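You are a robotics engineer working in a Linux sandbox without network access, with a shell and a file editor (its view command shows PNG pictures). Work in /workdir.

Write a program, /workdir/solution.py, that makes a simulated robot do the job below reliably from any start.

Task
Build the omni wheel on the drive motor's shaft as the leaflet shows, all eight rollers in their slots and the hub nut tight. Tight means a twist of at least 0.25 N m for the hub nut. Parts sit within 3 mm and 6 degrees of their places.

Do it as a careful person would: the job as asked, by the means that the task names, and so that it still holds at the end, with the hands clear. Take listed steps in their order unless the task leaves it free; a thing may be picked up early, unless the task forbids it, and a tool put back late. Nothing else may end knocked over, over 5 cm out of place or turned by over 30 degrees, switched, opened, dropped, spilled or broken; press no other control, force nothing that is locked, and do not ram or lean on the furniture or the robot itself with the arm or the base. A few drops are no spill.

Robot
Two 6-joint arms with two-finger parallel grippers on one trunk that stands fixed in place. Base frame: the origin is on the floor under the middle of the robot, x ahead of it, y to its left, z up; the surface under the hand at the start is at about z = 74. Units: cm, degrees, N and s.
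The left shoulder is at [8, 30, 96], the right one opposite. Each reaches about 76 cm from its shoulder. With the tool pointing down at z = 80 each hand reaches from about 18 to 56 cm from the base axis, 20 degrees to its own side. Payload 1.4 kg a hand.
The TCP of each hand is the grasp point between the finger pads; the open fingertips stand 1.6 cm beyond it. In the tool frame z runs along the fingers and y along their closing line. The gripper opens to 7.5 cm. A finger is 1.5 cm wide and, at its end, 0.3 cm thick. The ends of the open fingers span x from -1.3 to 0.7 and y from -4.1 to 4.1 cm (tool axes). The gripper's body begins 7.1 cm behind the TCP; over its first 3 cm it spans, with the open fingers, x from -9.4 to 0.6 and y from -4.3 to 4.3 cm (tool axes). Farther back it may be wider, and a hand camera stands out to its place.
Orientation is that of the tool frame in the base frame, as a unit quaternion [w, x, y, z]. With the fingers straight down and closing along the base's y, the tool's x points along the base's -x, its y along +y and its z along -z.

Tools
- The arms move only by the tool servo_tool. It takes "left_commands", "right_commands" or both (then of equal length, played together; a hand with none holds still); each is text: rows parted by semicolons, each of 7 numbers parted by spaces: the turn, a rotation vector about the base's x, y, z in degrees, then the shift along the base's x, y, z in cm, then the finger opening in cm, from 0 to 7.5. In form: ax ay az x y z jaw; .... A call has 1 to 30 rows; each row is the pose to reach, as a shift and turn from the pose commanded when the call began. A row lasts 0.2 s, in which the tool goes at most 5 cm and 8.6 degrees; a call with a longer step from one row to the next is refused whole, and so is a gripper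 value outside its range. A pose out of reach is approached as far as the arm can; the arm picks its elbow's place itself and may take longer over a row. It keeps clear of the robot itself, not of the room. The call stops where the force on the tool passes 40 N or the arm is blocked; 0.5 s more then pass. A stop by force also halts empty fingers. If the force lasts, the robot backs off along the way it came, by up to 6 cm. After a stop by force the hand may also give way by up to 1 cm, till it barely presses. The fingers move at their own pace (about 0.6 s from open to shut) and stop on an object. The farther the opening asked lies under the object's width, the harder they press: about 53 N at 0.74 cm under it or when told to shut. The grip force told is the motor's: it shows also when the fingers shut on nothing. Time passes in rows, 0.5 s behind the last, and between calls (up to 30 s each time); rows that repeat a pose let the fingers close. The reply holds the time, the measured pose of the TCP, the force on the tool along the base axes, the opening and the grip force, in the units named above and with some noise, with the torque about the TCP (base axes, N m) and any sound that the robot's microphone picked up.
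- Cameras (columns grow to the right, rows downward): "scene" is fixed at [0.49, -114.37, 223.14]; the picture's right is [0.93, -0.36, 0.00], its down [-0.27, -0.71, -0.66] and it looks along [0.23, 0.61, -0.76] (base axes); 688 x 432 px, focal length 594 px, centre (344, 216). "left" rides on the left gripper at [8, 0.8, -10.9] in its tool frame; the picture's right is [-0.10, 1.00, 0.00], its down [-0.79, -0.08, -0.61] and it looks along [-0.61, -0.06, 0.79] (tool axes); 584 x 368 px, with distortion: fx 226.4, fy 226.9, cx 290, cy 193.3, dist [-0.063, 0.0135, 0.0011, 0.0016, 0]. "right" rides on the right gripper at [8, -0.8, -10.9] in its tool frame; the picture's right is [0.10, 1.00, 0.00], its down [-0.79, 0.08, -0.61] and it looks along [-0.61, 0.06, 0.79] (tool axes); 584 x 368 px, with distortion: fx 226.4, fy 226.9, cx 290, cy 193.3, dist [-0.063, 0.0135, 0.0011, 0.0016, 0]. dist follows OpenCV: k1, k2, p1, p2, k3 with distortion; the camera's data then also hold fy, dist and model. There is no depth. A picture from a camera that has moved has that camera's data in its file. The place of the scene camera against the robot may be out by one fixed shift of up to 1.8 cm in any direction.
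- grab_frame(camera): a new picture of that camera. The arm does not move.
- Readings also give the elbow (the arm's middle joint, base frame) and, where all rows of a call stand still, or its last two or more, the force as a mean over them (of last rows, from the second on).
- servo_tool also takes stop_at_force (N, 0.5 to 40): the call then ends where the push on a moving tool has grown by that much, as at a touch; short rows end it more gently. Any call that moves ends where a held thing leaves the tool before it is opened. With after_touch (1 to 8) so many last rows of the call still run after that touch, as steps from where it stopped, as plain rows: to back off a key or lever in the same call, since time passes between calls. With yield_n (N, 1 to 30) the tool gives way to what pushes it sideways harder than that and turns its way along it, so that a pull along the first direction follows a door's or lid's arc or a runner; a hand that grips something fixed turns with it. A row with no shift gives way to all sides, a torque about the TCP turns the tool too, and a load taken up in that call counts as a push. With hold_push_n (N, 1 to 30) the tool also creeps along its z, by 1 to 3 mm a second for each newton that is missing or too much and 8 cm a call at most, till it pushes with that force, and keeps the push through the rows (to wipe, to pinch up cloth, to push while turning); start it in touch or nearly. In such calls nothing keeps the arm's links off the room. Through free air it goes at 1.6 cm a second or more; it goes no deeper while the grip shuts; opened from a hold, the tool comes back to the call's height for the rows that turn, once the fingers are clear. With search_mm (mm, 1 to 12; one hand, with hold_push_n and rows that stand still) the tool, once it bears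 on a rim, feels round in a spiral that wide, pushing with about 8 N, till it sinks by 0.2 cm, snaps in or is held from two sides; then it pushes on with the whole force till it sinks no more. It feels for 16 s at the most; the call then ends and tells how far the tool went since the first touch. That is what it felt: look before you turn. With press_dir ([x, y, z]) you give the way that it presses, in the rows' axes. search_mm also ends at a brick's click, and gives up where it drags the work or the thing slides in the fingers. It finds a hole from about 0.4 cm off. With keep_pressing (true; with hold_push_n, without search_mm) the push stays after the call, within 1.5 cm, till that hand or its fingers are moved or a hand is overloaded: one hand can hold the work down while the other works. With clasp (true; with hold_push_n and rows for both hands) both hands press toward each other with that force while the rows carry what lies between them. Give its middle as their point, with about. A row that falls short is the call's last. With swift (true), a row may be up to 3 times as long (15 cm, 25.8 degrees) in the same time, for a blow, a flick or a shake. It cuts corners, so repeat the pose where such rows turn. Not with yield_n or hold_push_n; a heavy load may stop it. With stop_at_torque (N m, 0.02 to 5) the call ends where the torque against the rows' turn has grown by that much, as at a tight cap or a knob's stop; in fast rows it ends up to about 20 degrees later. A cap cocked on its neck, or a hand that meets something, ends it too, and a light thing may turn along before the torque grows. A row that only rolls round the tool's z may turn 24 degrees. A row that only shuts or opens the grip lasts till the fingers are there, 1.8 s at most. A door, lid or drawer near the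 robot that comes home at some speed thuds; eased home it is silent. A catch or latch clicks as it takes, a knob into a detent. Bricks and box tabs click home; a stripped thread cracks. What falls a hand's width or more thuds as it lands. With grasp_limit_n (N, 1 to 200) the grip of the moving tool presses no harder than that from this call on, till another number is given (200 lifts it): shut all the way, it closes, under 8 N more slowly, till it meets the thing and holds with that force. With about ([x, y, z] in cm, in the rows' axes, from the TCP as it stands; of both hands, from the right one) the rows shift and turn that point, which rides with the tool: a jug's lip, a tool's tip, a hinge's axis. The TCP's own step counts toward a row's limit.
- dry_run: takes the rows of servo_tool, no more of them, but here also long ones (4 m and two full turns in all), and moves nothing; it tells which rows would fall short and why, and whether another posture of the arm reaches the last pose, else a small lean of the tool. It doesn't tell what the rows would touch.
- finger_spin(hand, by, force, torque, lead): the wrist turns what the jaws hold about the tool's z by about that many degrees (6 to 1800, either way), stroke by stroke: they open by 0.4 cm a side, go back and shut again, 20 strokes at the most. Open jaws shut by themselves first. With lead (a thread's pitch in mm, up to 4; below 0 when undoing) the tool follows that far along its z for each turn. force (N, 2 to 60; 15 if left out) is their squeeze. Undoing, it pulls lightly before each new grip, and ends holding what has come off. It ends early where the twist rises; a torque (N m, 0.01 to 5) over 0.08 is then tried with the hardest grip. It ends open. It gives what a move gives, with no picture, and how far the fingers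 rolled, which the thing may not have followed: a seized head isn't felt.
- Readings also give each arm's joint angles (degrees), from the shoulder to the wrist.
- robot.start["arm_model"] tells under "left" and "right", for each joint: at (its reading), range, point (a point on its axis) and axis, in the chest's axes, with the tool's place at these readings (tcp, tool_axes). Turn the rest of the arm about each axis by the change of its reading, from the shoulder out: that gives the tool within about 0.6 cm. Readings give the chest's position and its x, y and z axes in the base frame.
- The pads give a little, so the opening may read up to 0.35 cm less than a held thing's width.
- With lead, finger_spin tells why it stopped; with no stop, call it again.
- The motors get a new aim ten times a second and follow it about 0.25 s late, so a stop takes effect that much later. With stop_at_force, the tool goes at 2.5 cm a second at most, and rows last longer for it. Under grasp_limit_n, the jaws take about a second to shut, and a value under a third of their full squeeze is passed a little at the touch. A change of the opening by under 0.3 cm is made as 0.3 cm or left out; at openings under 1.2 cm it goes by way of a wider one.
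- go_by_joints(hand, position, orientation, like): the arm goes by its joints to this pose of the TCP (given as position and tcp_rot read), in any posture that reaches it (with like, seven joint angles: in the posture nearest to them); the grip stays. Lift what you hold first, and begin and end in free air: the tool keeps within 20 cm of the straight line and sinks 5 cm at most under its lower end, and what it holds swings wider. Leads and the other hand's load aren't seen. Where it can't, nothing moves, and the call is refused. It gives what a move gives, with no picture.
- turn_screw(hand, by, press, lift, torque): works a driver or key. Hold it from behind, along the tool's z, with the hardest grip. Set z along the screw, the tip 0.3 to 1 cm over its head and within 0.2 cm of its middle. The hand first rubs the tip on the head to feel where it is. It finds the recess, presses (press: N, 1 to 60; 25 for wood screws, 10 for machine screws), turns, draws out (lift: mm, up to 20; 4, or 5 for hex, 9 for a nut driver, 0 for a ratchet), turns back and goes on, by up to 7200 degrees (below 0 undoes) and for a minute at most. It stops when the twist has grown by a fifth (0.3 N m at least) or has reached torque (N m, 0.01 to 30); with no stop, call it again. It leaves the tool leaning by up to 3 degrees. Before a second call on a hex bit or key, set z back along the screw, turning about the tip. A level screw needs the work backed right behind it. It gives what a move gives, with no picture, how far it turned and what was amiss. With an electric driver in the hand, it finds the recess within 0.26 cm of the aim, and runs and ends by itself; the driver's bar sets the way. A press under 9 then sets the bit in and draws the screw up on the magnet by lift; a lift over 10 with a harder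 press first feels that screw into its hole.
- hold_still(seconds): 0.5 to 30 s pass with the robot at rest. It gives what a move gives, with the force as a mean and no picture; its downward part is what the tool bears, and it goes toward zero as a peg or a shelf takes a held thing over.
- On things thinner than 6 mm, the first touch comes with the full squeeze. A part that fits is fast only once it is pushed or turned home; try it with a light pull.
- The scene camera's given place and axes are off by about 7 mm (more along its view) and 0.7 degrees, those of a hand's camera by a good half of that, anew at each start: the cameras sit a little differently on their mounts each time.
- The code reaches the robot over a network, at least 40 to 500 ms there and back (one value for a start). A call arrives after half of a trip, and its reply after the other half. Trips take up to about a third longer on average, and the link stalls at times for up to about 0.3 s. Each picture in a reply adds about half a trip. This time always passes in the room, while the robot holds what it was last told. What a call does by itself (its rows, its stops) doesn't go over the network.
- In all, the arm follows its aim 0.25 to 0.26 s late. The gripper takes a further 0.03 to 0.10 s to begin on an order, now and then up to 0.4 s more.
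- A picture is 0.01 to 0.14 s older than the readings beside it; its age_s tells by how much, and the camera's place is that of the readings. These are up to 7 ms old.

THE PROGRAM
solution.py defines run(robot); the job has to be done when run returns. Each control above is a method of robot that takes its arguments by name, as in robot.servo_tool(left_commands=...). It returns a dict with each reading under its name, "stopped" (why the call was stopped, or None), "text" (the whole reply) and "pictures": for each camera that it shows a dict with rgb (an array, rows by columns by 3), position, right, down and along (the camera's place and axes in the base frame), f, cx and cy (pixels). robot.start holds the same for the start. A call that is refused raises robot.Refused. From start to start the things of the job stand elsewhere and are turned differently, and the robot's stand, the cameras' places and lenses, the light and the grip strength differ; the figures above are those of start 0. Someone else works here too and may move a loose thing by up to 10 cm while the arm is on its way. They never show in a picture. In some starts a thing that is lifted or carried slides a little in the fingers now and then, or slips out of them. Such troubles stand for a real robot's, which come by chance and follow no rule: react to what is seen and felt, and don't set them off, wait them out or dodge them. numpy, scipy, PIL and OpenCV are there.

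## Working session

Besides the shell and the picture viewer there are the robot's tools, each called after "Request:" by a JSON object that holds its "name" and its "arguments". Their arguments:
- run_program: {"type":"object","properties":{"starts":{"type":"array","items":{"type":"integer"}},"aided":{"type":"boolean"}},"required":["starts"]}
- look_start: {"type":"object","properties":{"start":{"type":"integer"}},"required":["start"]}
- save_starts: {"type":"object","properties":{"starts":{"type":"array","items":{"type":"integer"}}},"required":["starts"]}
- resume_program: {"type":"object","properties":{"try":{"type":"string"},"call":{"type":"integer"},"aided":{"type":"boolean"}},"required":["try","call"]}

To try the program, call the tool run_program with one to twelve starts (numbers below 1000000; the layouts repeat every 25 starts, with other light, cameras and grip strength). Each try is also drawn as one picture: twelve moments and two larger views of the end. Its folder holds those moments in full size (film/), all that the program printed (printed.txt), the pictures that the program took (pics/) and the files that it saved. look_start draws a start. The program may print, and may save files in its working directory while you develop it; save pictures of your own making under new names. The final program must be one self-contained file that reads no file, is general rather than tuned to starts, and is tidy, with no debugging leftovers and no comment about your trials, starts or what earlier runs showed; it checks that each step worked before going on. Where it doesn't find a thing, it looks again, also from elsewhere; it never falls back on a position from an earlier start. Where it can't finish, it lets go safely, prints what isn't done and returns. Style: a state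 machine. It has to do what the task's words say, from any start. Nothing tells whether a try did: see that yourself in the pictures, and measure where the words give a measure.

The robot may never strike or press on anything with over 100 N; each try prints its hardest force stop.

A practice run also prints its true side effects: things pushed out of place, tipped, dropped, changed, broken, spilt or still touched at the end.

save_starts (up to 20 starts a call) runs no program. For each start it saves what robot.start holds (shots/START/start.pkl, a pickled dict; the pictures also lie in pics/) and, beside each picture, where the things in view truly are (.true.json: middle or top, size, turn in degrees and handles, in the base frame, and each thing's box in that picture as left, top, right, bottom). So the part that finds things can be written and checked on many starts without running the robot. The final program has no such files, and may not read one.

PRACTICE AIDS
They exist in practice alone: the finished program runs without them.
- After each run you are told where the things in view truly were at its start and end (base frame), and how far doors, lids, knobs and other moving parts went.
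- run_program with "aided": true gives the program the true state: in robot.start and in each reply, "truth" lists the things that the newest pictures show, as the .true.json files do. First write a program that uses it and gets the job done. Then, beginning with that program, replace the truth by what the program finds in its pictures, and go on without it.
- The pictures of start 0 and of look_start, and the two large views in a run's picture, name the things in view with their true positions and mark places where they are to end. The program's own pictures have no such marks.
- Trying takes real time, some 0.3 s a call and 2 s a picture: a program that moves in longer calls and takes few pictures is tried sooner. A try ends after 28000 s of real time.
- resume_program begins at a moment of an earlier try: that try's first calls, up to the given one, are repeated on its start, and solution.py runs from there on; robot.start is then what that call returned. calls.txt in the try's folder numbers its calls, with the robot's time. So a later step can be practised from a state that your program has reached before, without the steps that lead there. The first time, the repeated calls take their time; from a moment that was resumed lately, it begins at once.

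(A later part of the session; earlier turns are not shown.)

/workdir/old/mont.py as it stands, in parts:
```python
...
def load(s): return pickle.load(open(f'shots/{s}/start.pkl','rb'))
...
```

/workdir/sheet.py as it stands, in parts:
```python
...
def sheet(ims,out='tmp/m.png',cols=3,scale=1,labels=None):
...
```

```bash
cd /workdir; cat src/d_arm.py src/e_bench.py
```

```text
# ---------------------------------------------------------------- arms

class Arm:
    """One arm: its kinematics, the error of its readings, and moves that allow for friction."""

    UPPER, FORE, WRIST = 26.4, np.hypot(24.5, 6.0), 7.4
    BEND = np.degrees(np.arctan2(6.0, 24.5))
    WRIST_TO_TCP = shift(4.4, 0, 16.63)
    LOW = np.array([-100.0, -40.0, 27.0, -86.0, -80.0, -115.0])
    HIGH = np.array([100.0, 100.0, 160.0, 86.0, 80.0, 115.0])
    FRICTION = np.array([0.3, 1.25, 0.52, 0.6, 0.6, 0.6])   # half of each joint's dead band
    STIFFNESS = np.radians([80.0, 80.0, 80.0, 10.0, 10.0, 10.0])   # N m for each degree
    LEVER = np.array([0.9, 0.9, 0.6, 0.4, 0.3, 0.15])         # cm at the tool for each degree

    def __init__(self, robot, name):
        self.robot, self.name = robot, name
        self.side = 1 if name == 'left' else -1
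        self.base = np.array([6.0, 30.0 * self.side, 96.0])
        self.error = np.zeros(12)             # offsets of the joints, the base and the tool
        self.sag = np.array([0, -0.3, 0, 0, 0, 0])
        self.held = None
        self.gain = np.ones(3)
        self.take_readings(robot.start)
        self.aim, self.jaw = self.q.copy(), 7.5
        self.given_mount = inv(self.forward(self.q)) @ View(robot.start['pictures'][name]).pose
        self.mount = self.given_mount

    def forward(self, q):
        a = np.moveaxis(q, -1, 0)
        return (shift(*self.base) @ rot(2, a[0]) @ shift(2.0) @ rot(1, a[1]) @ shift(0, 0, self.UPPER)
                @ rot(1, a[2] - self.BEND) @ shift(0, 0, self.FORE) @ rot(1, a[3] + self.BEND)
                @ shift(0, 0, self.WRIST) @ DOWN @ rot(0, a[4]) @ rot(2, a[5]) @ DOWN @ self.WRIST_TO_TCP)

    def backward(self, T):
        """Joint angles for a pose; a pose out of reach gives an elbow beyond its limit."""
        T = T @ inv(self.WRIST_TO_TCP)
        x, y, z = np.moveaxis(T[..., :3, 3] - self.base, -1, 0)
        azimuth = np.arctan2(y, x)
        M = rot(2, -np.degrees(azimuth)) @ T @ DOWN
        pitch = np.arctan2(M[..., 0, 2], M[..., 2, 2])
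        r, z = np.hypot(x, y) - 2 + self.WRIST * np.sin(pitch), z + self.WRIST * np.cos(pitch)
        c = (r * r + z * z - self.UPPER ** 2 - self.FORE ** 2) / (2 * self.UPPER * self.FORE)
        e = np.arccos(np.clip(c, -1, 1))
        shoulder = np.arctan2(r, z) - np.arctan2(self.FORE * np.sin(e), self.UPPER + self.FORE * np.cos(e))
        elbow = e + np.radians(self.BEND)
        return np.degrees(np.stack([azimuth, shoulder, elbow, np.pi + pitch - shoulder - elbow,
                                    np.arcsin(np.clip(-M[..., 1, 2], -1, 1)),
                                    np.arctan2(M[..., 1, 0], M[..., 1, 1])], -1))

    def true_pose(self, q, error=None):
        e = self.error if error is None else error
        return shift(*e[6:9]) @ self.forward(q + e[:6]) @ shift(*e[9:])

    def joints(self, T):
        """The readings at which the tool truly has pose T."""
        e = self.error
        return self.backward(shift(*-e[6:9]) @ T @ shift(*-e[9:])) - e[:6]

    def room(self, q):
        """Degrees left to the nearest joint limit."""
        return np.minimum(q - self.LOW, self.HIGH - q).min(-1)

    @property
    def pose(self):
        return self.true_pose(self.q)

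    def take_readings(self, reply):
        w, x, y, z = reply[self.name + '_tcp_rot']
        R = Rotation.from_quat([x, y, z, w]).as_matrix()
        self.q = self.backward(frame(R, reply[self.name + '_position']))
        self.width = reply[self.name + '_width']
        self.squeeze = reply[self.name + '_gripper_force']
        self.force = np.array(reply[self.name + '_wrist_force'])
        self.torque = np.array(reply[self.name + '_torque'])
        if self.held:
            self.held.pose = self.pose @ self.held.grip

    def play(self, aims, rest=0, **options):
        """Sends joint aims as rows, then rests on the last; tells whether all of them ran."""
        aims = list(aims) + [aims[-1]] * rest
        for first in range(0, len(aims), 30):
            batch = np.array(aims[first:first + 30])
            rows = gap(self.forward(batch), self.forward(self.aim))
            text = ';'.join(' '.join('%.3f' % v for v in (*row, self.jaw)) for row in rows)
            reply = self.robot.servo_tool(**{self.name + '_commands': text}, **options)
            self.take_readings(reply)
            if reply['stopped']:
                self.aim = self.q + self.sag
                return False
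            self.aim = batch[-1]
        return True

    def between(self, start, end, stride):
        """Joint aims from start to end, no more than stride cm apart."""
        poses = self.forward(np.linspace(start, end, 9))
        steps = gap(poses[1:], poses[:-1])
        count = 8 * max(norm(steps[:, 3:]).max() / stride, norm(steps[:, :3]).max() / min(2.5 * stride, 7.5))
        return list(np.linspace(start, end, int(count) + 2)[1:])

    def lead(self, start, end):
        """The aim that brings the joints from start to rest at end."""
        return end + self.sag + self.FRICTION * np.clip((end - start) * self.LEVER / 0.02, -1, 1)

    def sweep(self, waypoints, stride=3.5, rest=3, **options):
        """Runs through the waypoints without feedback."""
        aims, q = [self.aim], self.q
        for waypoint in waypoints:
            aims += self.between(aims[-1], self.lead(q, waypoint), stride)
            q = waypoint
        return self.play(aims[1:], rest, **options)

    def glide(self, T, stride=0.8, **options):
        """Goes straight to a nearby pose in free air, learning how far the joints hang off their aims."""
        start, goal = self.q, self.joints(T)
        way = np.sign(goal - start) * (np.abs(goal - start) > 0.25)
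        aim = np.where(way != 0, goal + self.sag + way * self.FRICTION, self.aim)
        done = self.play(self.between(self.aim, aim, stride), 3, **options)
        if done:
            self.sag = self.sag + 0.5 * np.clip(goal - self.q, -1, 1) * (way != 0)
        return done

    def jacobian(self, point):
        """Turn and shift of a point of the tool for one degree of each joint."""
        at = shift(*point)
        return 100 * gap(self.true_pose(self.q + 0.01 * np.eye(6)) @ at, self.pose @ at)

    def give(self, point, force, torque=(0, 0, 0)):
        """How far the aims must lead the joints to bear on a point of the tool with a force and torque."""
        J = self.jacobian(point)
        return (J[:, :3] @ torque + np.degrees(J[:, 3:]) @ force / 100) / self.STIFFNESS

    def trim(self, goal, point, tolerance=0.06, slack=None):
        """Creeps with the finest joints till a point of the tool is at the goal, its height within slack.

        With no slack given, it ends over the goal, so that the shoulder alone brings it down there.
        """
        fine = [0, 3] if slack is None else [0, 2, 3]
        for _ in range(7):
            J = self.jacobian(point)[:, 3:]
            miss = goal - carry(self.pose, point)
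            if slack is None:
                miss, J = miss - J[1] * miss[2] / J[1, 2], J - np.outer(J[:, 2], J[1]) / J[1, 2]
            else:
                miss[2] -= np.clip(miss[2], -slack, slack)
            if norm(miss) < tolerance:
                return True
            want = np.zeros(6)
            want[fine] = np.linalg.solve(J[fine] @ J[fine].T + 0.002 * np.eye(len(fine)), J[fine] @ miss)
            way, size = np.sign(want), np.minimum(np.abs(want), 1.0)
            play = np.maximum(self.FRICTION - way * (self.aim - self.q - self.sag), 0)
            if not self.play([self.aim + way * np.minimum(3 * size, 0.8 * play + 0.7 * size)], 2):
                break
        return False

    def dip(self, depth):
        """Lowers the tool with the shoulder alone, which keeps it on a true line."""
        aim = self.aim.copy()
        aim[1] = self.q[1] + self.sag[1] + self.FRICTION[1] - depth / self.jacobian(np.zeros(3))[1, 5]
        return self.play(self.between(self.aim, aim, 0.25), 3)

    def rub(self, point, offsets, push):
        """Presses a point of the tool down with a force while it follows offsets of turn and shift."""
        start = self.pose @ shift(*point)
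        goals = self.joints(np.array([nudge(start, offset) for offset in offsets]) @ shift(*-point))
        steps = np.diff(goals, axis=0, prepend=self.q[None])
        way = np.clip(steps / 0.08, -1, 1)
        way[:, 1] = 0.7
        return self.play(goals + self.sag + way * self.FRICTION + self.give(point, [0, 0, -push]), 2)

    def relax(self):
        """Takes all push off whatever the tool touches."""
        return self.play(self.between(self.aim, self.q + self.sag, 0.6), 1)

    def set_jaw(self, opening, **options):
        self.jaw = opening
        return self.play([self.aim], 2, **options)

    def snap(self):
        view = View(self.robot.grab_frame(camera=self.name)['pictures'][self.name], self.gain)
        view.arm, view.width = self, self.width
        view.q = self.q = self.backward(view.pose @ inv(self.given_mount))
        if self.held:
            self.held.pose = self.pose @ self.held.grip
        return self.place_view(view)

    def place_view(self, view):
        """Gives a picture the camera's true pose and marks what the hand covers."""
        tool = self.true_pose(view.q)
        view.pose = tool @ self.mount
        view.fingers = [Thing(shape, tool @ shift(0, side * view.width / 2, 0)) for shape, side in zip(FINGERS, (1, -1))]
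        view.palm = view.outline([], [carry(tool, PALM)]) > 0
        view.hand = cv2.dilate(view.outline(view.fingers) | view.palm, np.ones((5, 5))) > 0
        view.hidden = cv2.dilate(view.outline([self.held] if self.held else []), np.ones((5, 5))) > 0
        view.hidden |= cv2.dilate(view.hand.astype(np.uint8), np.ones((3, 3))) > 0
        return view

    def calibrate_camera(self, views):
        """Sets the white balance by the table top and the camera's place on the hand by its fingers."""
        pixels = np.mgrid[10:views[0].size[0] - 10:8, 10:views[0].size[1] - 10:8].reshape(2, -1).T
        wood = []
        for view in views:
            spot = view.ground(pixels, TABLE)[:, :2]
            u, v = pixels[view.open_at(pixels) & ((spot > BENCH[0] + 5) & (spot < BENCH[1] - 5)).all(1)].T
            wood.append(view.rgb[v, u])
        wood = np.vstack(wood)
        light = wood.sum(1, keepdims=True) + 1
        gain = COLOURS[WOOD] / np.median(wood / light, 0) / np.median(light)
        self.gain = self.gain * gain
        for view in views:
            view.rgb *= gain.astype(np.float32)
        for ranges in ((16, 10, 6, 3, 2.1), (4, 3, 2.1, 2.1)):
            shifts, weights = [], []
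            for view in views:
                tool = self.true_pose(view.q)
                base = cv2.dilate(view.palm.astype(np.uint8), np.ones((21, 21))) > 0
                fit = Fit(view, view.fingers, [], view.fingers[0].pose, spread(0.1, 0.5), ranges, base)
                shifts.append(carry(inv(tool) @ fit.motion @ tool, [0, 0, 0.5]) - [0, 0, 0.5])
                weights.append(fit.quality)
            good = np.array(weights) >= np.median(weights)
            self.mount = shift(*-np.median(np.array(shifts)[good], 0)) @ self.mount
            for view in views:
                self.place_view(view)


# ---------------------------------------------------------------- finding things

AREAS = {HALF: (25, 170), COVER: (25, 170), NUT: (9, 50), MOTOR: (60, 400), CRADLE: (60, 330)}   # in a picture, cm2
GOOD_FIT = 0.55


def cradle_rollers(cradle):
    rollers = [Thing(ROLLER, cradle.pose @ seat) for seat in CRADLE_SEATS]
    for roller in rollers:
        roller.cradle = cradle
    return rollers


def fit_on_table(view, group, others, sigma, turns, reach):
    """Fits a thing that stands on the table within reach (cm) of where it is thought to be."""
    thing = group[0]
    pixels = int(np.clip(reach * view.focal[0] / norm(thing.place - view.eye), 6, 70))
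    score, pose = view.match(thing.shape, level(thing.pose, TABLE), turns, pixels)
    score, pose = view.match(thing.shape, pose, [-5, -2, 0, 2, 5], 8) if score > 0.2 else (score, pose)
    if score < 0.3:
        return None
    poses = [pose, pose @ rot(2, 45.0)] if thing.shape in (HALF, COVER) else [pose]
    fits = [Fit(view, [t.moved(T @ inv(thing.pose)) for t in group], others, T, sigma) for T in poses]
    fit = max(fits, key=lambda f: f.evidence)
    fit.score = score + fit.quality
    return fit if fit.quality > GOOD_FIT else None


def sightings(view, shapes, sigma):
    """Fits of the shapes to the patches of their colour anywhere in a picture."""
    found = []
    for shape in shapes:
        period = {HALF: 45, COVER: 45, NUT: 1}.get(shape, shape.period)
        for spot in view.blobs(min(shape.colours[0], GREY), *AREAS[shape]):
            thing = Thing(shape, shift(spot[0], spot[1], TABLE))
            group = [thing] + (cradle_rollers(thing) if shape is CRADLE else [])
            fit = fit_on_table(view, group, [], sigma, range(0, period, 9 if period < 90 else 15), 7 if shape is MOTOR else 3)
            if fit and fit.score > 1.25:
                fit.shape, fit.relative = shape, inv(view.pose) @ fit.pose
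                found.append(fit)
    return found


def clusters(fits, shape, count, radius):
    """Groups the sightings of a shape by place; gives the best groups, each with its best sighting first."""
    groups = []
    for fit in sorted((f for f in fits if f.shape is shape), key=lambda f: -f.score * min(f.seen, 150)):
        fit.pose = fit.view.pose @ fit.relative
        home = next((g for g in groups if norm(g[0].pose[:2, 3] - fit.pose[:2, 3]) < radius), None)
        groups.append([fit]) if home is None else home.append(fit)
    return sorted(groups, key=lambda g: -sum(f.score * min(f.seen, 150) for f in g))[:count]


def calibrate(arms, groups):
    """Finds the arms' errors that make all sightings of each thing agree on one level pose."""
    fits = [f for group in groups for f in group]
    owner = np.array([k for k, group in enumerate(groups) for _ in group])
    readings = np.array([f.view.q for f in fits])
    in_tool = np.array([f.view.arm.mount @ f.relative for f in fits])
    period = np.array([45.0 if f.shape in (HALF, COVER) else f.shape.period for f in fits])
    floor = spread(0.3, 0.07)
    weights = np.array([np.linalg.cholesky(np.linalg.inv(4 * np.linalg.inv(f.information + 0.01 * np.eye(6)) + floor)).T
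                        for f in fits])
    usual = np.tile([1.5, 2, 2, 3, 3, 3, 1.5, 1.5, 1.5, 0.08, 0.08, 0.25], 2)

    def misses(x):
        seen = in_tool.copy()
        for arm, error in zip(arms, x[:24].reshape(2, 12)):
            own = [f.view.arm is arm for f in fits]
            seen[own] = arm.true_pose(readings[own], error) @ in_tool[own]
        px, py, turn = x[24:].reshape(-1, 3)[owner].T
        miss = gap(seen, shift(px, py, TABLE) @ rot(2, heading(seen) - wrap(heading(seen) - turn, period)))
        miss = np.einsum('nij,nj->ni', weights, miss)
        return np.r_[(miss / (1 + (miss ** 2).sum(1, keepdims=True) / 12) ** 0.25).ravel(), x[:24] / usual]

    places = [(*g[0].pose[:2, 3], heading(g[0].pose)) for g in groups]
    x = least_squares(misses, np.r_[arms[0].error, arms[1].error, np.ravel(places)], max_nfev=25).x
    for arm, error in zip(arms, x[:24].reshape(2, 12)):
        arm.error = error
    return [shift(px, py, TABLE) @ rot(2, turn) for px, py, turn in x[24:].reshape(-1, 3)]
```

```bash
cd /workdir; cat src/f_plan.py src/g_task.py
```

```text
# ---------------------------------------------------------------- planning

def hand_points():
    """Points of the hand: x, y, z, the finger they move with, and the clearance they need."""
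    points = []
    for z in (1.6, 1.25, 0.9, 0.5, 0.1, -0.35, -0.8, -1.5, -2.2, -3.0, -3.8, -4.6, -5.3):
        back, front, thickness = (np.interp(-z, -FINGER_SECTIONS[:, 0], FINGER_SECTIONS[:, k]) for k in (1, 2, 3))
        for x, y, side in product(np.linspace(back, front, 6), (0, thickness), (1, -1)):
            points.append((x, side * y, z, side, 0.06 + 0.06 * (1.6 - z)))
    points += [(x, y, -7.2, 0, 1.0) for x in np.linspace(-9, 0.6, 7) for y in np.linspace(-6, 6, 9)]
    points += [(8.8, 0, -11.9, 0, 2.8), (5.5, 0, -14, 0, 2.0), (-4.4, 0, -13, 0, 5.0), (-4.4, 0, -17, 0, 5.0)]
    return np.array(points)


HAND = hand_points()


def clearance(poses, opening, obstacles, most, load=None):
    """How much more room than it needs the hand has at each pose, up to most."""
    points, needs = HAND[:, :3] + HAND[:, 3:4] * [0, opening / 2, 0], HAND[:, 4]
    if load:
        extra = carry(load.grip, load.shape.edges[::max(1, len(load.shape.edges) // 250), :3])
        points, needs = np.vstack([points, extra]), np.r_[needs, np.zeros(len(extra))]
    points, needs = carry(poses, points).reshape(-1, 3), np.tile(needs, len(poses))
    room = np.minimum(points[:, 2] - TABLE - needs, most)
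    for thing in obstacles:
        if (norm(poses[:, :3, 3] - thing.place) < thing.shape.radius + 23).any():
            room = np.minimum(room, thing.shape.distance(carry(inv(thing.pose), points), needs + most) - needs)
    return room.reshape(len(poses), -1).min(1)


def backed_off(poses, distance):
    """Tool poses drawn back as nearly upward as the fingers can slide off what is between them."""
    closing = poses[..., :3, 1]
    way = unit(np.array([0, 0, 1.0]) - closing * closing[..., 2:])
    return shift(*np.moveaxis(way * distance, -1, 0)) @ poses


def pinch(lean, height, inset):
    """Tool pose that pinches a part's axis at a height, the inset from the fingertips, leaning along its x."""
    return shift(0, 0, height) @ rot(1, -lean) @ DOWN @ shift(0.025 + 0.354 * inset, 0, inset - 1.6)


def tip_inset(lean, depth):
    """The inset at which the leaning fingertips end the given depth under the pinch."""
    s, c = np.sin(np.radians(lean)), np.cos(np.radians(lean))
    return (depth - 0.66 * np.abs(s)) / (c + 0.354 * s)


class Handling:
    """How a kind of part is held and seated.

    grips are tool poses in the part's frame; turns are the turns of the part that make no difference.
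    The tight fit begins at the height entry over the seat; from hover the part can move freely.
    """

    def __init__(self, width, openings, hover, entry, grips, grip_costs, turns, turn_costs=0.0):
        self.width, (self.opening, self.release), self.hover, self.entry = width, openings, hover, entry
        self.grips, self.grip_costs = np.array(grips), np.array(grip_costs)
        self.turns, self.turn_costs = np.array(turns), np.array(turn_costs)

    def rate(self, arm, pose, obstacles, opening, rise):
        """For each grip, the cost of holding a part at this pose in the best way, and the turn that takes."""
        tools = pose @ self.turns[None] @ self.grips[:, None]
        room = np.minimum(arm.room(arm.joints(tools)), arm.room(arm.joints(shift(0, 0, rise) @ tools)))
        cost = np.where(room > 1.5, np.maximum(12 - room, 0) ** 2 / 50 + self.turn_costs, np.inf)
        free = np.full(cost.shape, 0.2)
        for distance in (0.1, 1.0, 2.5):
            alive = np.isfinite(cost) & (free > -0.3)
            if alive.any():
                free[alive] = np.minimum(free[alive], clearance(backed_off(tools[alive], distance), opening, obstacles, 0.2))
        cost += np.where(free > -0.3, 40 * (0.2 - free) ** 2, np.inf)
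        return cost.min(1), self.turns[cost.argmin(1)]


LEANS = np.arange(-10.0, 51.0, 5.0)
LEAN_COSTS = ((LEANS - 16) / 18) ** 2
QUARTERS = rot(2, 90.0 * np.arange(4))
ROLLS = np.arange(-36.0, 37.0, 3.0)
COVER_GRIPS = pinch(LEANS, 1.3, tip_inset(LEANS, 0.62))
HANDLING = {
    HALF: Handling(2.6, (4.2, 3.8), 6.5, SQUARE_TOP - COLLAR,
                   pinch(LEANS, 2.1, tip_inset(LEANS, 0.78)), LEAN_COSTS, QUARTERS),
    ROLLER: Handling(2.6, (3.6, 3.15), 2.6, 1.37,
                     [*pinch(LEANS, 0, 0.8), *pinch(LEANS, 0, 0.55)], np.r_[LEAN_COSTS, LEAN_COSTS + 1],
                     [*rot(0, ROLLS), *rot(2, 180.0) @ rot(0, ROLLS)], np.tile((ROLLS / 16) ** 2, 2)),
    COVER: Handling(5.2, (6.6, 6.2), 5.2, BOSS_TOP - HUB,
                    [*COVER_GRIPS, *rot(2, 45.0) @ COVER_GRIPS], np.tile(LEAN_COSTS, 2), QUARTERS),
    NUT: Handling(4.7, (6.2, 5.8), 3.6, STUD_TOP - COLLAR - HUB - COVER_HEIGHT,
                  pinch(LEANS, 1.05, tip_inset(LEANS, 0.72)), LEAN_COSTS, rot(2, 15 + 30.0 * np.arange(12))),
}


class Job:
    """One part's way into a seat: the arm, the grip, and the part's turn at both ends."""

    def __init__(self, cost, arm, part, seat, grip, turn_from, turn_to):
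        self.cost, self.arm, self.part, self.seat = cost, arm, part, seat
        self.grip, self.turn_from, self.turn_to = grip, turn_from, turn_to
        self.handling = HANDLING[part.shape]


def raised(arm, q, height):
    """Joints that lift the tool to a height, drawing it in and leaning it only as far as need be."""
    T = arm.true_pose(q)
    if T[2, 3] >= height:
        return q
    plane = shift(*T[:3, 3]) @ rot(2, q[0])
    pull, lean = np.array(sorted(product(range(0, 21, 2), range(0, 41, 5)), key=lambda c: c[0] + 0.5 * c[1]), float).T
    options = arm.joints(plane @ shift(-pull, 0, height - T[2, 3]) @ rot(1, -lean) @ inv(plane) @ T)
    return options[np.argmax(np.minimum(arm.room(options), 3))]


def route(arm, goal, obstacles):
    """Waypoints of the lowest way to the goal joints that keeps well clear of things."""
    best = (-np.inf, None)
    for height in (0, TABLE + 11, TABLE + 15, TABLE + 20, TABLE + 26):
        waypoints = [raised(arm, arm.q, height), raised(arm, goal, height), goal]
        poses = arm.true_pose(np.array([q for a, b in zip([arm.q] + waypoints, waypoints) for q in arm.between(a, b, 1.2)]))
        free = clearance(poses, max(arm.width, arm.jaw), obstacles, 2.0, arm.held)
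        ends = np.minimum(norm(poses[:, :3, 3] - poses[0, :3, 3]) + 2 * free[0],
                          norm(poses[:, :3, 3] - poses[-1, :3, 3]) + 2 * free[-1])
        spare = (free - np.minimum(0.5 * ends - 0.5, 1.8)).min()
        if spare >= 0:
            return waypoints
        best = max(best, (spare, waypoints), key=lambda option: option[0])
    return best[1]


def viewpoint(arm, target, obstacles, distance, side=0.0, slant=30.0, roll=0.0):
    """Joints from which the camera sees the target, about as asked: how far, from which side and how steeply."""
    offsets = np.array(list(product((0, -4, 4, 8, 13), range(-60, 61, 15), (0, -10, 10, 20, 30), (0, -20, 20))), float)
    far, turn, lean, twist = (offsets + [distance, side, slant, roll]).T
    bearing = np.degrees(np.arctan2(*(target - arm.base)[1::-1]))
    camera = shift(*target) @ rot(2, bearing + turn) @ rot(1, -lean) @ rot(2, twist) @ shift(0, 0, far)
    tools = camera @ rot(1, 17.0) @ DOWN @ shift(*-arm.mount[:3, 3])
    q = arm.joints(tools)
    cost = ((offsets / [4, 25, 12, 25]) ** 2).sum(1) + np.where((arm.room(q) > 3) & (tools[:, 0, 3] < 64), 0, np.inf)
    order = np.argsort(cost)[:min(40, np.isfinite(cost).sum())]
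    clear = order[clearance(tools[order], 7.5, obstacles, 2.5, arm.held) > 2] if len(order) else order
    return q[clear[0]] if len(clear) else None


# ---------------------------------------------------------------- the job

SURVEY = [(15, 26, 100, 0), (-35, 26, 100, 0), (-25, 38, 98, 5), (8, 38, 98, 5)]   # bearing, reach, height, lean
CLOSE_VIEWS = [(26, -50, 25, -30), (22, -20, 45, 0), (26, 10, 20, 0), (22, 40, 40, 20), (26, 60, 25, 30)]
PARK = (45, 25, 100, 0)
SEATS = ['half', *range(8), 'cover', 'nut']
SEAT_SHAPES = {'half': HALF, 'cover': COVER, 'nut': NUT, **dict.fromkeys(range(8), ROLLER)}
SEAT_POSES = {'half': np.eye(4), 'cover': shift(0, 0, HUB), 'nut': shift(0, 0, HUB + COVER_HEIGHT), **dict(enumerate(SLOTS))}


class Builder:
    """The state machine. Each state is a method that returns the next state."""

    def __init__(self, robot):
        self.arms = [Arm(robot, 'left'), Arm(robot, 'right')]
        self.motor, self.cradles, self.loose, self.mounted = None, [], [], {}
        self.job, self.tight = None, False

    def run(self, state=None):
        state = state or self.survey
        while state:
            state = state()

    # ---- what is where

    def things(self, *but):
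        known = [self.motor, *self.cradles, *self.loose, *self.mounted.values()]
        return [t for t in known if t and t.grip is None and t not in but]

    def seat_pose(self, seat):
        base = self.mounted['half'].pose if 'half' in self.mounted else self.motor.pose @ shift(0, 0, COLLAR)
        return base @ SEAT_POSES[seat]

    def look(self, arm):
        """Takes a picture and notes how the held part lies in the fingers."""
        view = arm.snap()
        part = arm.held
        if part:
            spin = 0.01 if part.shape is ROLLER else 1.0
            axes = arm.pose @ frame(np.array([part.grip[:3, 0], [0, 1, 0], np.cross(part.grip[:3, 0], [0, 1, 0])]).T, np.zeros(3)) if part.shape is ROLLER else arm.pose
            sigma = spread([spin, 4.0, 1.5], [0.25, 0.05, 0.25], axes)
            fit = Fit(view, [part], view.fingers + self.things(), part.pose, sigma, (10, 6, 4, 3, 2, 2), view.hand)
            if fit.quality > 0.4:
                part.pose, part.grip = fit.pose, inv(arm.pose) @ fit.pose
                arm.place_view(view)
        return view

    def see_wheel(self, view):
        """Corrects where the motor and all on it are for the arm that took the picture."""
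        wheel = [part for seat, part in self.mounted.items() if seat != 'nut'] or [self.motor]
        prior = level(wheel[0].pose, TABLE + COLLAR * bool(self.mounted))
        fit = Fit(view, wheel, self.things(*wheel), prior, spread([0.5, 0.5, 2], [0.6, 0.6, 0.25]), (12, 8, 5, 3, 2, 2))
        if fit.quality < GOOD_FIT:
            return False
        motion = fit.motion
        for thing in [self.motor, *self.mounted.values()]:
            thing.pose = motion @ thing.pose
        return True

    def see_loose(self, view, part):
        """Corrects where a loose part lies, with its cradle if it has one."""
        group = [part.cradle, *(r for r in self.loose if r.cradle is part.cradle)] if part.cradle else [part]
        sigma = spread([0.5, 0.5, 3], [0.6, 0.6, 0.2])
        fit = Fit(view, group, self.things(*group), level(group[0].pose, TABLE), sigma, (12, 8, 5, 3, 2, 2))
        if fit.quality < GOOD_FIT:
            return False
        motion = fit.motion
        for thing in group:
            thing.pose = motion @ thing.pose
        return True

    # ---- moving about

    def station(self, arm, bearing, reach, height, lean):
        return arm.joints(shift(*arm.base[:2], 0) @ rot(2, 1.0 * bearing * arm.side) @ shift(reach, 0, height) @ rot(1, -1.0 * lean) @ DOWN)

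    def travel(self, arm, goal, rest=3):
        """Takes an arm to the goal joints, after the other arm has made way."""
        for other in self.arms:
            if other is not arm:
                self.park(other)
        if not arm.sweep(route(arm, goal, self.things()), rest=rest):
            raise Setback('the %s arm was stopped on its way' % arm.name)

    def park(self, arm):
        goal = self.station(arm, *PARK)
        if np.abs(arm.q - goal).max() > 6:
            arm.sweep(route(arm, goal, self.things()), rest=0)

    # ---- states

    def survey(self):
        for arm in self.arms:
            arm.sweep([raised(arm, arm.q, 98.0), self.station(arm, *PARK)], rest=0)
        views, fits = [], []
        for arm in self.arms:
            for station, arm.jaw in zip(SURVEY, (7.5, 6.0, 7.5, 6.0)):
                self.travel(arm, self.station(arm, *station))
                views.append(arm.snap())
            arm.calibrate_camera(views[-len(SURVEY):])
        big = (MOTOR, HALF, COVER, CRADLE)
        fits = [fit for view in views for fit in sightings(view, big, spread(5, 2))]
        self.map_out(views, fits)
        for arm in self.arms[::-1]:
            for distance, side, slant, roll in CLOSE_VIEWS:
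                goal = viewpoint(arm, self.motor.place + [0, 0, 3], self.things(), distance, side, slant, roll)
                if goal is not None:
                    self.travel(arm, goal)
                    views.append(arm.snap())
                    fits += sightings(views[-1], big, spread(5, 2))
        self.map_out(views, fits)
        nuts = clusters([fit for view in views for fit in sightings(view, [NUT], spread(1, 0.3))], NUT, 1, 4)
        self.loose += [Thing(NUT, level(group[0].pose, TABLE)) for group in nuts]
        return self.choose

    def map_out(self, views, fits):
        groups = [group for shape in (MOTOR, HALF, COVER, CRADLE) for group in clusters(fits, shape, 1 + (shape is CRADLE), 9)]
        found = [Thing(group[0].shape, pose) for group, pose in zip(groups, calibrate(self.arms, groups))]
        for view in views:
            view.arm.place_view(view)
        self.motor = next((t for t in found if t.shape is MOTOR), None)
        self.cradles = [t for t in found if t.shape is CRADLE]
        self.loose = [t for t in found if t.shape in (HALF, COVER)] + [r for c in self.cradles for r in cradle_rollers(c)]

    def options(self, parts, seats):
        """The cheapest job for each part and seat."""
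        handling = HANDLING[parts[0].shape]
        jobs = [[None] * len(seats) for _ in parts]
        for arm in self.arms:
            takes = [handling.rate(arm, part.pose, self.things(*[part] * (part.shape in (ROLLER, NUT))), handling.opening, 2.5) for part in parts]
            for j, seat in enumerate(seats):
                pose = self.seat_pose(seat)
                body = [Thing(parts[0].shape, pose)] * (parts[0].shape in (HALF, COVER))
                cost_to, turn_to = handling.rate(arm, pose, self.things(*parts) + body, handling.release, handling.hover)
                for i, (cost_from, turn_from) in enumerate(takes):
                    costs = cost_from + cost_to + handling.grip_costs
                    k = costs.argmin()
                    if jobs[i][j] is None or costs[k] < jobs[i][j].cost:
                        jobs[i][j] = Job(costs[k], arm, parts[i], seat, handling.grips[k], turn_from[k], turn_to[k])
        return jobs

    def choose(self):
        open_seats = [seat for seat in SEATS if seat not in self.mounted]
        if not open_seats:
            return None
        shape = SEAT_SHAPES[open_seats[0]]
        seats = [seat for seat in open_seats if SEAT_SHAPES[seat] is shape]
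        parts = [part for part in self.loose if part.shape is shape]
        jobs = self.options(parts, seats)
        costs = np.array([[min(job.cost, 100) for job in row] for row in jobs])
        chosen = [jobs[i][j] for i, j in zip(*linear_sum_assignment(costs))]
        self.job = min(chosen, key=lambda job: job.cost + 3 * (self.job is not None and job.arm is not self.job.arm))
        if not np.isfinite(self.job.cost):
            raise Setback('no way')
        return self.fetch

    def fetch(self):
        job = self.job
        arm, part = job.arm, job.part
        grasp = lambda: part.pose @ job.turn_from @ job.grip
        arm.jaw = job.handling.opening
        self.travel(arm, raised(arm, arm.joints(backed_off(grasp(), 2.5)), grasp()[2, 3] + 5))
        for distance in (2.5, 0.0):
            if not self.see_loose(self.look(arm), part):
                raise Setback('the %s is not where it was' % part.shape.name)
            arm.glide(backed_off(grasp(), distance))
        arm.trim(grasp()[:3, 3], np.zeros(3), 0.08, 0.1)
        arm.set_jaw(0.0)
        if abs(arm.width - job.handling.width) > 0.5:
            raise Setback('the fingers missed the %s' % part.shape.name)
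        part.grip = inv(job.grip)
        part.grip[[0, 2], 3] = (inv(arm.pose) @ part.pose)[[0, 2], 3]
        arm.held, part.cradle = part, None
        arm.glide(shift(0, 0, 2.5) @ arm.pose)
        self.look(arm)
        return self.carry

    def over_seat(self, height):
        """The tool pose that holds the part at a height over its seat."""
        job = self.job
        return shift(0, 0, height) @ self.seat_pose(job.seat) @ job.turn_to @ inv(job.part.grip)

    def offset(self):
        """Where the held part is from its seat."""
        return self.job.part.place - self.seat_pose(self.job.seat)[:3, 3]

    def carry(self):
        arm, hover = self.job.arm, self.job.handling.hover
        self.travel(arm, raised(arm, arm.joints(self.over_seat(hover)), self.over_seat(hover + 1)[2, 3]))
        self.see_wheel(self.look(arm))
        arm.glide(self.over_seat(hover))
        return self.seat

    def seat(self):
        job = self.job
        arm, part, entry = job.arm, job.part, job.handling.entry
        for attempt in range(4):
            arm.trim(self.seat_pose(job.seat)[:3, 3] + [0, 0, self.offset()[2]], part.grip[:3, 3], 0.12, 0.4)
            arm.glide(self.over_seat(entry + 0.5))
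            self.see_wheel(self.look(arm))
            arm.glide(self.over_seat(entry + 0.45))
            arm.trim(self.seat_pose(job.seat)[:3, 3] + [0, 0, entry], part.grip[:3, 3], 0.05)
            arm.dip(self.offset()[2] - entry + 0.9)
            if self.offset()[2] > entry - 0.35:
                t = np.arange(1, 29)
                r = 0.3 * t / 28
                arm.rub(part.grip[:3, 3], np.c_[0 * t, 0 * t, 1.5 * np.sin(t * 0.5), r * np.cos(t * 0.8), r * np.sin(t * 0.8), 0 * t], 3.0)
            if self.offset()[2] < entry - 0.35:
                arm.sweep([arm.joints(self.over_seat(-0.4))], 0.4)
                if self.offset()[2] < 0.3:
                    return self.release
            self.look(arm)
            arm.glide(self.over_seat(entry + 0.5))
        raise Setback('it does not go in')

    def release(self):
        job = self.job
        arm, part = job.arm, job.part
        arm.relax()
        arm.held = part.grip = None
        arm.set_jaw(job.handling.release)
        arm.glide(backed_off(arm.pose, 2.5))
        self.loose.remove(part)
        part.pose = self.seat_pose(job.seat)
        self.mounted[job.seat] = part
        self.see_wheel(self.look(arm))
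        return self.choose


def run(robot):
    Builder(robot).run()
```

```bash
cd /workdir; cat dev.py dbg.py sheet.py; cat solution.py; ls runs/015_start6 runs/015_start6/pics | head -120
```

```text
"""logging wrapper around omni.py"""
import sys,os,pickle,time,traceback,json
sys.path.insert(0,'/workdir')
from dbg import *
LOG=open('dev.txt','w'); CALLS=[]; STATE={'n':0,'t':0,'truth':None}
def log(*a): print(*a,file=LOG,flush=True)
def f2(v): return '['+' '.join('%.2f'%x for x in np.ravel(v))+']'
class Rec:
    def __init__(s,r): s.r=r; s.start=r.start; s.Refused=r.Refused; CALLS.append(('start',None,r.start))
    def __getattr__(s,name):
        def call(**kw):
            out=getattr(s.r,name)(**kw); STATE['n']+=1; STATE['t']=out.get('time',STATE['t']); STATE['last']=out
            CALLS.append((name,kw,{k:v for k,v in out.items()}))
            if out.get('stopped'): log('    !! stopped',STATE['n'],out['stopped'])
            tx=out.get('text','')
            for line in tx.split('\n'):
                if 'sound' in line.lower() or 'heard' in line.lower(): log('    !!',STATE['n'],line)
            if name=='grab_frame': STATE['truth']=out.get('truth')
            return out
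        return call
B=[None]; VIEW=[None,[]]
def flush():
    v,fits=VIEW
    if v is not None: cv2.imwrite('v%04d.jpg'%v.n,draw(v,fits)[:600,:,::-1],[cv2.IMWRITE_JPEG_QUALITY,85])
    VIEW[:]=[None,[]]
def wrapm(cls,name,after,before=None):
    f=getattr(cls,name,None)
    if f is None: return
    def g(self,*a,**k):
        if before: before(self,*a,**k)
        r=f(self,*a,**k); after(self,r,*a,**k); return r
    g.__name__=name; setattr(cls,name,g)
def where(arm):
    b=B[0]; s='f%s w%.2f'%(f2(arm.force),arm.width)
    if arm.held and b.job and b.job.seat in omni.SEAT_POSES:
        S=b.seat_pose(b.job.seat); g=gap(arm.held.pose,S@b.job.turn_to)
        if norm(g[3:])<8: s='off%s rot%s '%(f2(g[3:]@S[:3,:3]),f2(g[:3]@S[:3,:3]))+s
    return s
def snapped(arm,v):
    flush(); v.n=STATE['n']; VIEW[0]=v
    T=STATE['truth']; b=B[0]
    if T and b.job:
        T=T['things'] if isinstance(T,dict) else T
        H=[t for t in T if t['name']=='slotted wheel half']
        nm={ROLLER:'roller',HALF:'slotted wheel half',COVER:'wheel cover',NUT:'hub nut'}[b.job.part.shape]
        P=sorted([t for t in T if t['name']==nm],key=lambda t:norm(t['centre']-b.job.part.place))
        if P:
            s='   truth %s yaw %s tilt %s'%(P[0]['centre'],P[0]['yaw'],P[0]['tilt'])
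            if H and 'half' in b.mounted and b.job.seat in omni.SEAT_POSES:
                S=shift(*H[0]['centre'])@shift(0,0,-1.4)@rot(2,heading(b.mounted['half'].pose)+wrap(H[0]['yaw']-heading(b.mounted['half'].pose),90))@SEAT_POSES[b.job.seat]
                s+=' off'+f2(carry(inv(S),P[0]['centre'])-[0,0,{ROLLER:0,COVER:.88,NUT:.88,HALF:1.4}[b.job.part.shape]])
            log(s)
def fitted(f,r,view,group,*a,**k):
    if view is VIEW[0] and f.quality>.2: VIEW[1].append(f)
    if B[0].job and hasattr(view,'n'): log('   fit',view.n,group[0].shape.name,'q%.2f n%.0f b%.2f'%(f.quality,f.seen,f.bias),f2(gap(f.pose,group[0].pose)))
wrapm(Arm,'snap',snapped); wrapm(Fit,'__init__',fitted)
for m in('glide','trim','dip','rub','relax','set_jaw','sweep'): wrapm(Arm,m,lambda a,r,*x,m=m,**k:B[0].job and log('  ',m,STATE['n'],'' if r else 'FALSE',where(a)))
def chosen(b,r):
    j=b.job
    if j: log(' job',j.arm.name,j.part.shape.name,f2(j.part.place),'->',j.seat if np.ndim(j.seat)==0 else f2(j.seat[:3,3]),'cost %.1f lean %.0f'%(j.cost,180-tilt(j.grip)),'tilts %.0f %.0f'%(tilt(j.turn_from),tilt(j.turn_to)))
wrapm(Builder,'choose',chosen)
wrapm(Builder,'survey',lambda b,r:[log(' ',t.shape.name,f2(t.place),'%.1f'%heading(t.pose)) for t in b.things() if t.shape is not ROLLER]+[log(' err',f2(a.error),f2((a.mount-a.given_mount)[:3,3])) for a in b.arms])
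def snapshot(b,name):
    for a in b.arms: a.robot=None
    names={id(v):k for k,v in vars(omni).items() if isinstance(v,Shape)}; names.update({id(h):('H',s.name) for s,h in HANDLING.items()})
    class P(pickle.Pickler):
        def persistent_id(s,o): return names.get(id(o))
    try: P(open('s%04d_%s.pkl'%(STATE['n'],name),'wb')).dump({k:v for k,v in vars(b).items() if k not in('views','fits')})
    finally:
        for a in b.arms: a.robot=STATE['robot']
def restore(path,robot):
    class U(pickle.Unpickler):
        def persistent_load(s,k): return [h for sh,h in HANDLING.items() if sh.name==k[1]][0] if isinstance(k,tuple) else getattr(omni,k)
    b=Builder.__new__(Builder); vars(b).update(U(open(path,'rb')).load())
    for a in b.arms: a.robot=robot
    return b
for m in('survey','choose','fetch','carry','seat','release','verify','recover','search','engage','tighten','inspect','finish','put_down'):
    def before(b,*a,m=m):
        log('%s @%d t=%.0f'%(m.upper(),STATE['n'],STATE['t']))
        if m in('choose','seat','engage','tighten','recover','inspect'): snapshot(b,m)
    wrapm(Builder,m,lambda *a:None,before)
_si=Setback.__init__
def si(s,*a): _si(s,*a); log('** SETBACK',STATE['n'],*a); print('setback@%d'%STATE['n'],*a)
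Setback.__init__=si
def run(robot,resume=None,body=None):
    r=STATE['robot']=Rec(robot); t=time.time()
    try:
        if resume:
            base=os.path.basename(resume); STATE['n']=int(base[1:5]); b=B[0]=restore(resume,r)
            if body: body(b)
            else: b.run(getattr(b,base[6:-4]))
        else:
            b=B[0]=Builder(r); b.run()
    except Exception: log(traceback.format_exc()); print(traceback.format_exc()[-600:])
    flush(); pickle.dump(CALLS,open('calls.pkl','wb')); print('mounted',list(B[0].mounted),'real %.0f s'%(time.time()-t))
from omni import *
import omni,pickle,json,time
from sheet import sheet
np.set_printoptions(precision=2,suppress=True,linewidth=200)
def draw(view,fits=(),scale=2,alpha=1.3):
    im=cv2.resize(cv2.convertScaleAbs(view.rgb,alpha=alpha),None,fx=scale,fy=scale,interpolation=cv2.INTER_CUBIC)
    for f in fits:
        if not hasattr(f,'points') or len(f.points)<8: continue
        for u,s in zip(view.project(carry(f.pose,f.points)),f.signed):
            cv2.circle(im,tuple(int(round(x*8)) for x in (u+.5)*scale-.5),6,(255,0,0) if s else (0,255,0),-1,cv2.LINE_AA,3)
    return im
def truth(s):
    tr={}
    for c in('scene','left','right'):
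        for t in json.load(open(f'/workdir/shots/{s%25}/pics/000_{c}.true.json'))['things']: tr[(t['name'],round(t['centre'][0]),round(t['centre'][1]))]=t
    return list(tr.values())
import sys,cv2,numpy as np
def sheet(ims,out='tmp/m.png',cols=3,scale=1,labels=None):
    o=[]
    for i,im in enumerate(ims):
        im=cv2.resize(np.ascontiguousarray(im),None,fx=scale,fy=scale,interpolation=cv2.INTER_CUBIC if scale>1 else cv2.INTER_AREA)
        cv2.putText(im,str(labels[i]) if labels else str(i),(4,18),0,0.6,(255,0,255),2); o.append(im)
    H=max(i.shape[0] for i in o);W=max(i.shape[1] for i in o)
    o=[np.pad(i,((0,H-i.shape[0]),(0,W-i.shape[1]),(0,0))) for i in o]
    while len(o)%cols:o.append(np.zeros_like(o[0]))
    M=np.vstack([np.hstack(o[i:i+cols]) for i in range(0,len(o),cols)])
    cv2.imwrite(out,M[...,::-1])
import sys
sys.path.insert(0,'/workdir')
import dev
def run(robot): dev.run(robot)
runs/015_start6:
calls.pkl
calls.txt
dev.txt
film
film.png
pics
printed.txt
s0041_choose.pkl
s0059_seat.pkl
solution.py
v0004.jpg
v0006.jpg
v0008.jpg
v0010.jpg
v0013.jpg
v0015.jpg
v0017.jpg
v0019.jpg
v0021.jpg
v0023.jpg
v0025.jpg
v0027.jpg
v0029.jpg
v0033.jpg
v0035.jpg
v0037.jpg
v0039.jpg
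v0041.jpg
v0043.jpg
v0045.jpg
v0056.jpg
v0058.jpg
v0062.jpg
v0070.jpg
v0073.jpg
v0078.jpg
v0083.jpg
v0092.jpg
v0096.jpg
v0102.jpg

runs/015_start6/pics:
000_left.json
000_left.png
000_right.json
000_right.png
000_scene.json
000_scene.png
005_left.json
005_left.png
008_left.json
008_left.png
010_left.json
010_left.png
013_left.json
013_left.png
017_right.json
017_right.png
019_right.json
019_right.png
022_right.json
022_right.png
024_right.json
024_right.png
027_right.json
027_right.png
029_right.json
029_right.png
032_right.json
032_right.png
034_right.json
034_right.png
037_right.json
037_right.png
043_left.json
043_left.png
045_left.json
045_left.png
048_left.json
048_left.png
050_left.json
050_left.png
053_left.json
053_left.png
055_left.json
055_left.png
058_left.json
058_left.png
071_left.json
071_left.png
074_left.json
074_left.png
078_left.json
078_left.png
089_left.json
089_left.png
092_left.json
092_left.png
098_left.json
098_left.png
104_left.json
104_left.png
115_left.json
115_left.png
119_left.json
119_left.png
126_left.json
126_left.png
```

View /workdir/runs/015_start6/v0062.jpg

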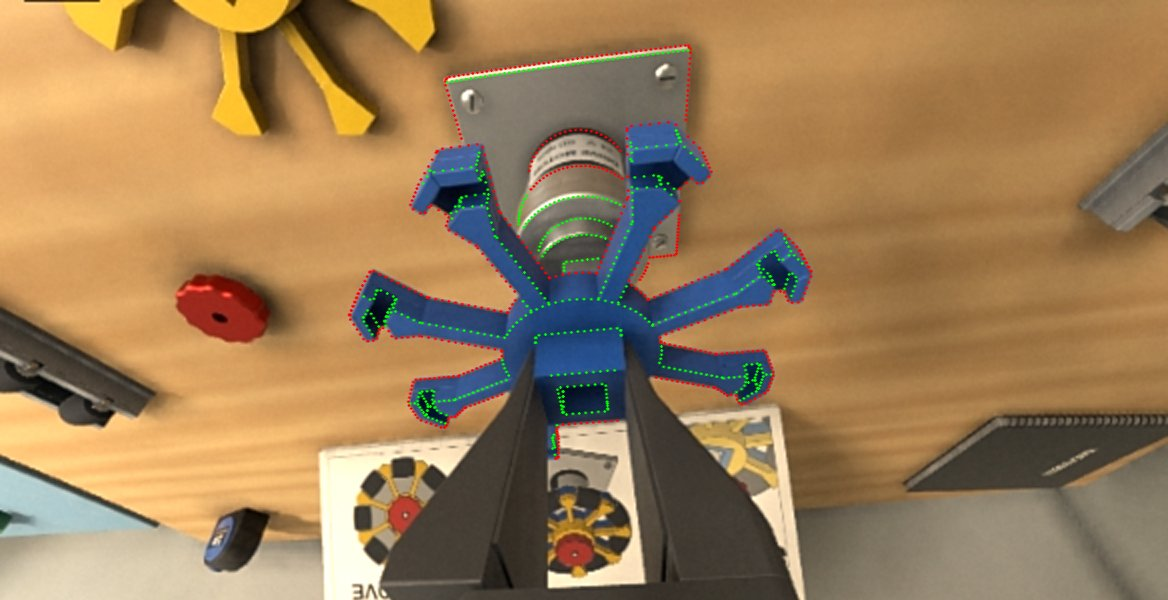

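View /workdir/runs/015_start6/v0058.jpg

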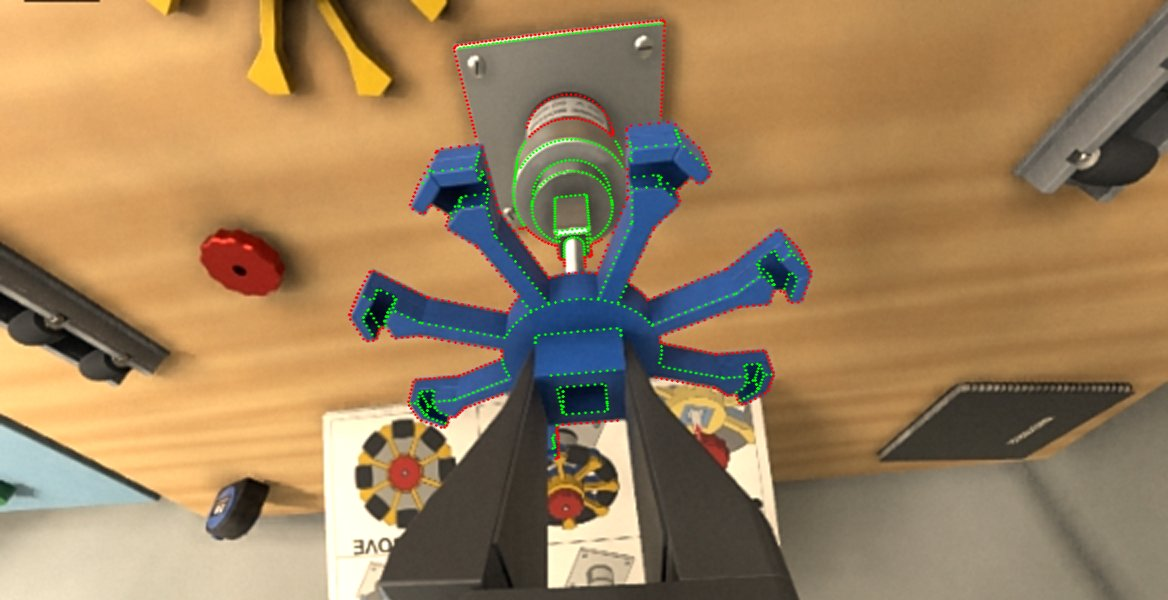

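```bash
cd /workdir; cat > tmp/z.py <<'E'
import sys; sys.path.insert(0,'/workdir')
from dbg import *
C=pickle.load(open('runs/015_start6/calls.pkl','rb'))
ims=[]
for n,(u0,v0) in ((58,(245,70)),(62,(250,90)),(70,(250,90)),(102,(250,90))):
    p=C[n][2]['pictures']['left']['rgb']
    ims.append(cv2.convertScaleAbs(p[v0:v0+75,u0:u0+85],alpha=1.4))
sheet(ims,cols=2,scale=7)
E
python tmp/z.py; python - <<'E'
import pickle
C=pickle.load(open('/workdir/runs/015_start6/calls.pkl','rb'))
print(C[69][2]['text'][:1500])
print(C[70][2]['truth'])
E
```

```text
time: 130.9
left_position: [44.25, 14.75, 87.29]
left_tcp_rot: [0.127, -0.025, 0.992, -0.006]
left_wrist_force: [-0.4, -0.4, 4.3]
left_mean force: [0.24, -0.03, 4.83]
left_torque: [0.03, 0.03, -0.04]
left_width: 2.52
left_gripper_force: 53.6
left_joint angles: [21.3, 29.9, 0.0, 90.4, 45.9, 94.9, 23.5]
left_elbow: [20.1, 24.51, 118.92]
right_position: [24.56, -48.23, 99.58]
right_tcp_rot: [0.046, 0.39, 0.92, -0.023]
right_wrist_force: [0.9, 0.6, -0.8]
right_mean force: [-0.12, -0.4, -0.17]
right_torque: [0.02, -0.01, 0.02]
right_width: 5.98
right_gripper_force: 0.0
right_joint angles: [-44.4, 1.7, 0.0, 98.6, 73.9, 90.5, 1.5]
right_elbow: [8.0, -31.9, 122.4]
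left joints allow a turn about the tool's z of: [150.0, -90.0]
chest position: [-0.02, -0.02, 96.01]
chest axes: [[1.0, 0.0, 0.0001], [0.0, 1.0, 0.0], [-0.0001, 0.0, 1.0]]
[{'name': 'slotted wheel half', 'centre': [44.8, 14.9, 85.8], 'size': [13.3, 13.3, 2.8], 'yaw': -179.0, 'tilt': 1, 'foot_top_z': [84.3, 87.3]}, {'name': 'wheel cover', 'centre': [34.2, 4.1, 74.9], 'size': [13.3, 13.3, 1.8], 'yaw': -54.0, 'tilt': 0, 'foot_top_z': [74.0, 75.8]}, {'name': 'roller', 'centre': [34.2, 48.7, 76.1], 'size': [4.3, 2.6, 2.6], 'yaw': -103.0, 'tilt': 15, 'foot_top_z': [74.5, 77.7]}, {'name': 'roller', 'centre': [38.7, 47.7, 76.1], 'size': [4.3, 2.6, 2.6], 'yaw': -103.0, 'tilt': 15, 'foot_top_z': [74.5, 77.7]}, {'name': 'roller', 'centre': [43.2, 46.7, 76.1], 'size': [4.3, 2.6, 2.6], 'yaw': -103.0, 'tilt': 15, 'foot_top_z': [74.5, 77.7]}, {'name': 'roller', 'centre': [47.6, 45.7, 76.1], 'size': [4.3, 2.6, 2.6], 'yaw': -103.0, 'tilt': 15, 'foot_top_z': [74.5, 77.7]}, {'name': 'roller', 'centre': [42.9, -27.2, 76.1], 'size': [4.3, 2.6, 2.6], 'yaw': -77.0, 'tilt': 15, 'foot_top_z': [74.5, 77.7]}, {'name': 'roller', 'centre': [47.4, -26.2, 76.1], 'size': [4.3, 2.6, 2.6], 'yaw': -77.0, 'tilt': 15, 'foot_top_z': [74.5, 77.7]}, {'name': 'roller', 'centre': [51.9, -25.2, 76.1], 'size': [4.3, 2.6, 2.6], 'yaw': -77.0, 'tilt': 15, 'foot_top_z': [74.5, 77.7]}, {'name': 'roller', 'centre': [56.4, -24.2, 76.1], 'size': [4.3, 2.6, 2.6], 'yaw': -77.0, 'tilt': 15, 'foot_top_z': [74.5, 77.7]}, {'name': 'hub nut', 'centre': [49.6, -7.4, 74.9], 'size': [4.8, 4.8, 1.8], 'yaw': -131.0, 'tilt': 0, 'foot_top_z': [74.0, 75.7]}, {'name': 'wheel leaflet', 'centre': [76.8, 9.1, 87.3], 'size': [42.0, 19.3, 26.5], 'yaw': -88.0, 'tilt': 0, 'foot_top_z': [74.0, 100.5]}, {'name': 'roller cradle', 'centre': [41.0,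 47.2, 75.1], 'size': [6.2, 18.0, 2.3], 'yaw': -103.0, 'tilt': 0, 'foot_top_z': [74.0, 76.3]}, {'name': 'parts board', 'centre': [39.7, -71.0, 74.8], 'size': [13.0, 17.0, 1.7], 'yaw': -90.0, 'tilt': 0, 'foot_top_z': [74.0, 75.7]}, {'name': 'roller cradle', 'centre': [49.7, -25.7, 75.1], 'size': [6.2, 18.0, 2.3], 'yaw': -77.0, 'tilt': 0, 'foot_top_z': [74.0, 76.3]}]
```

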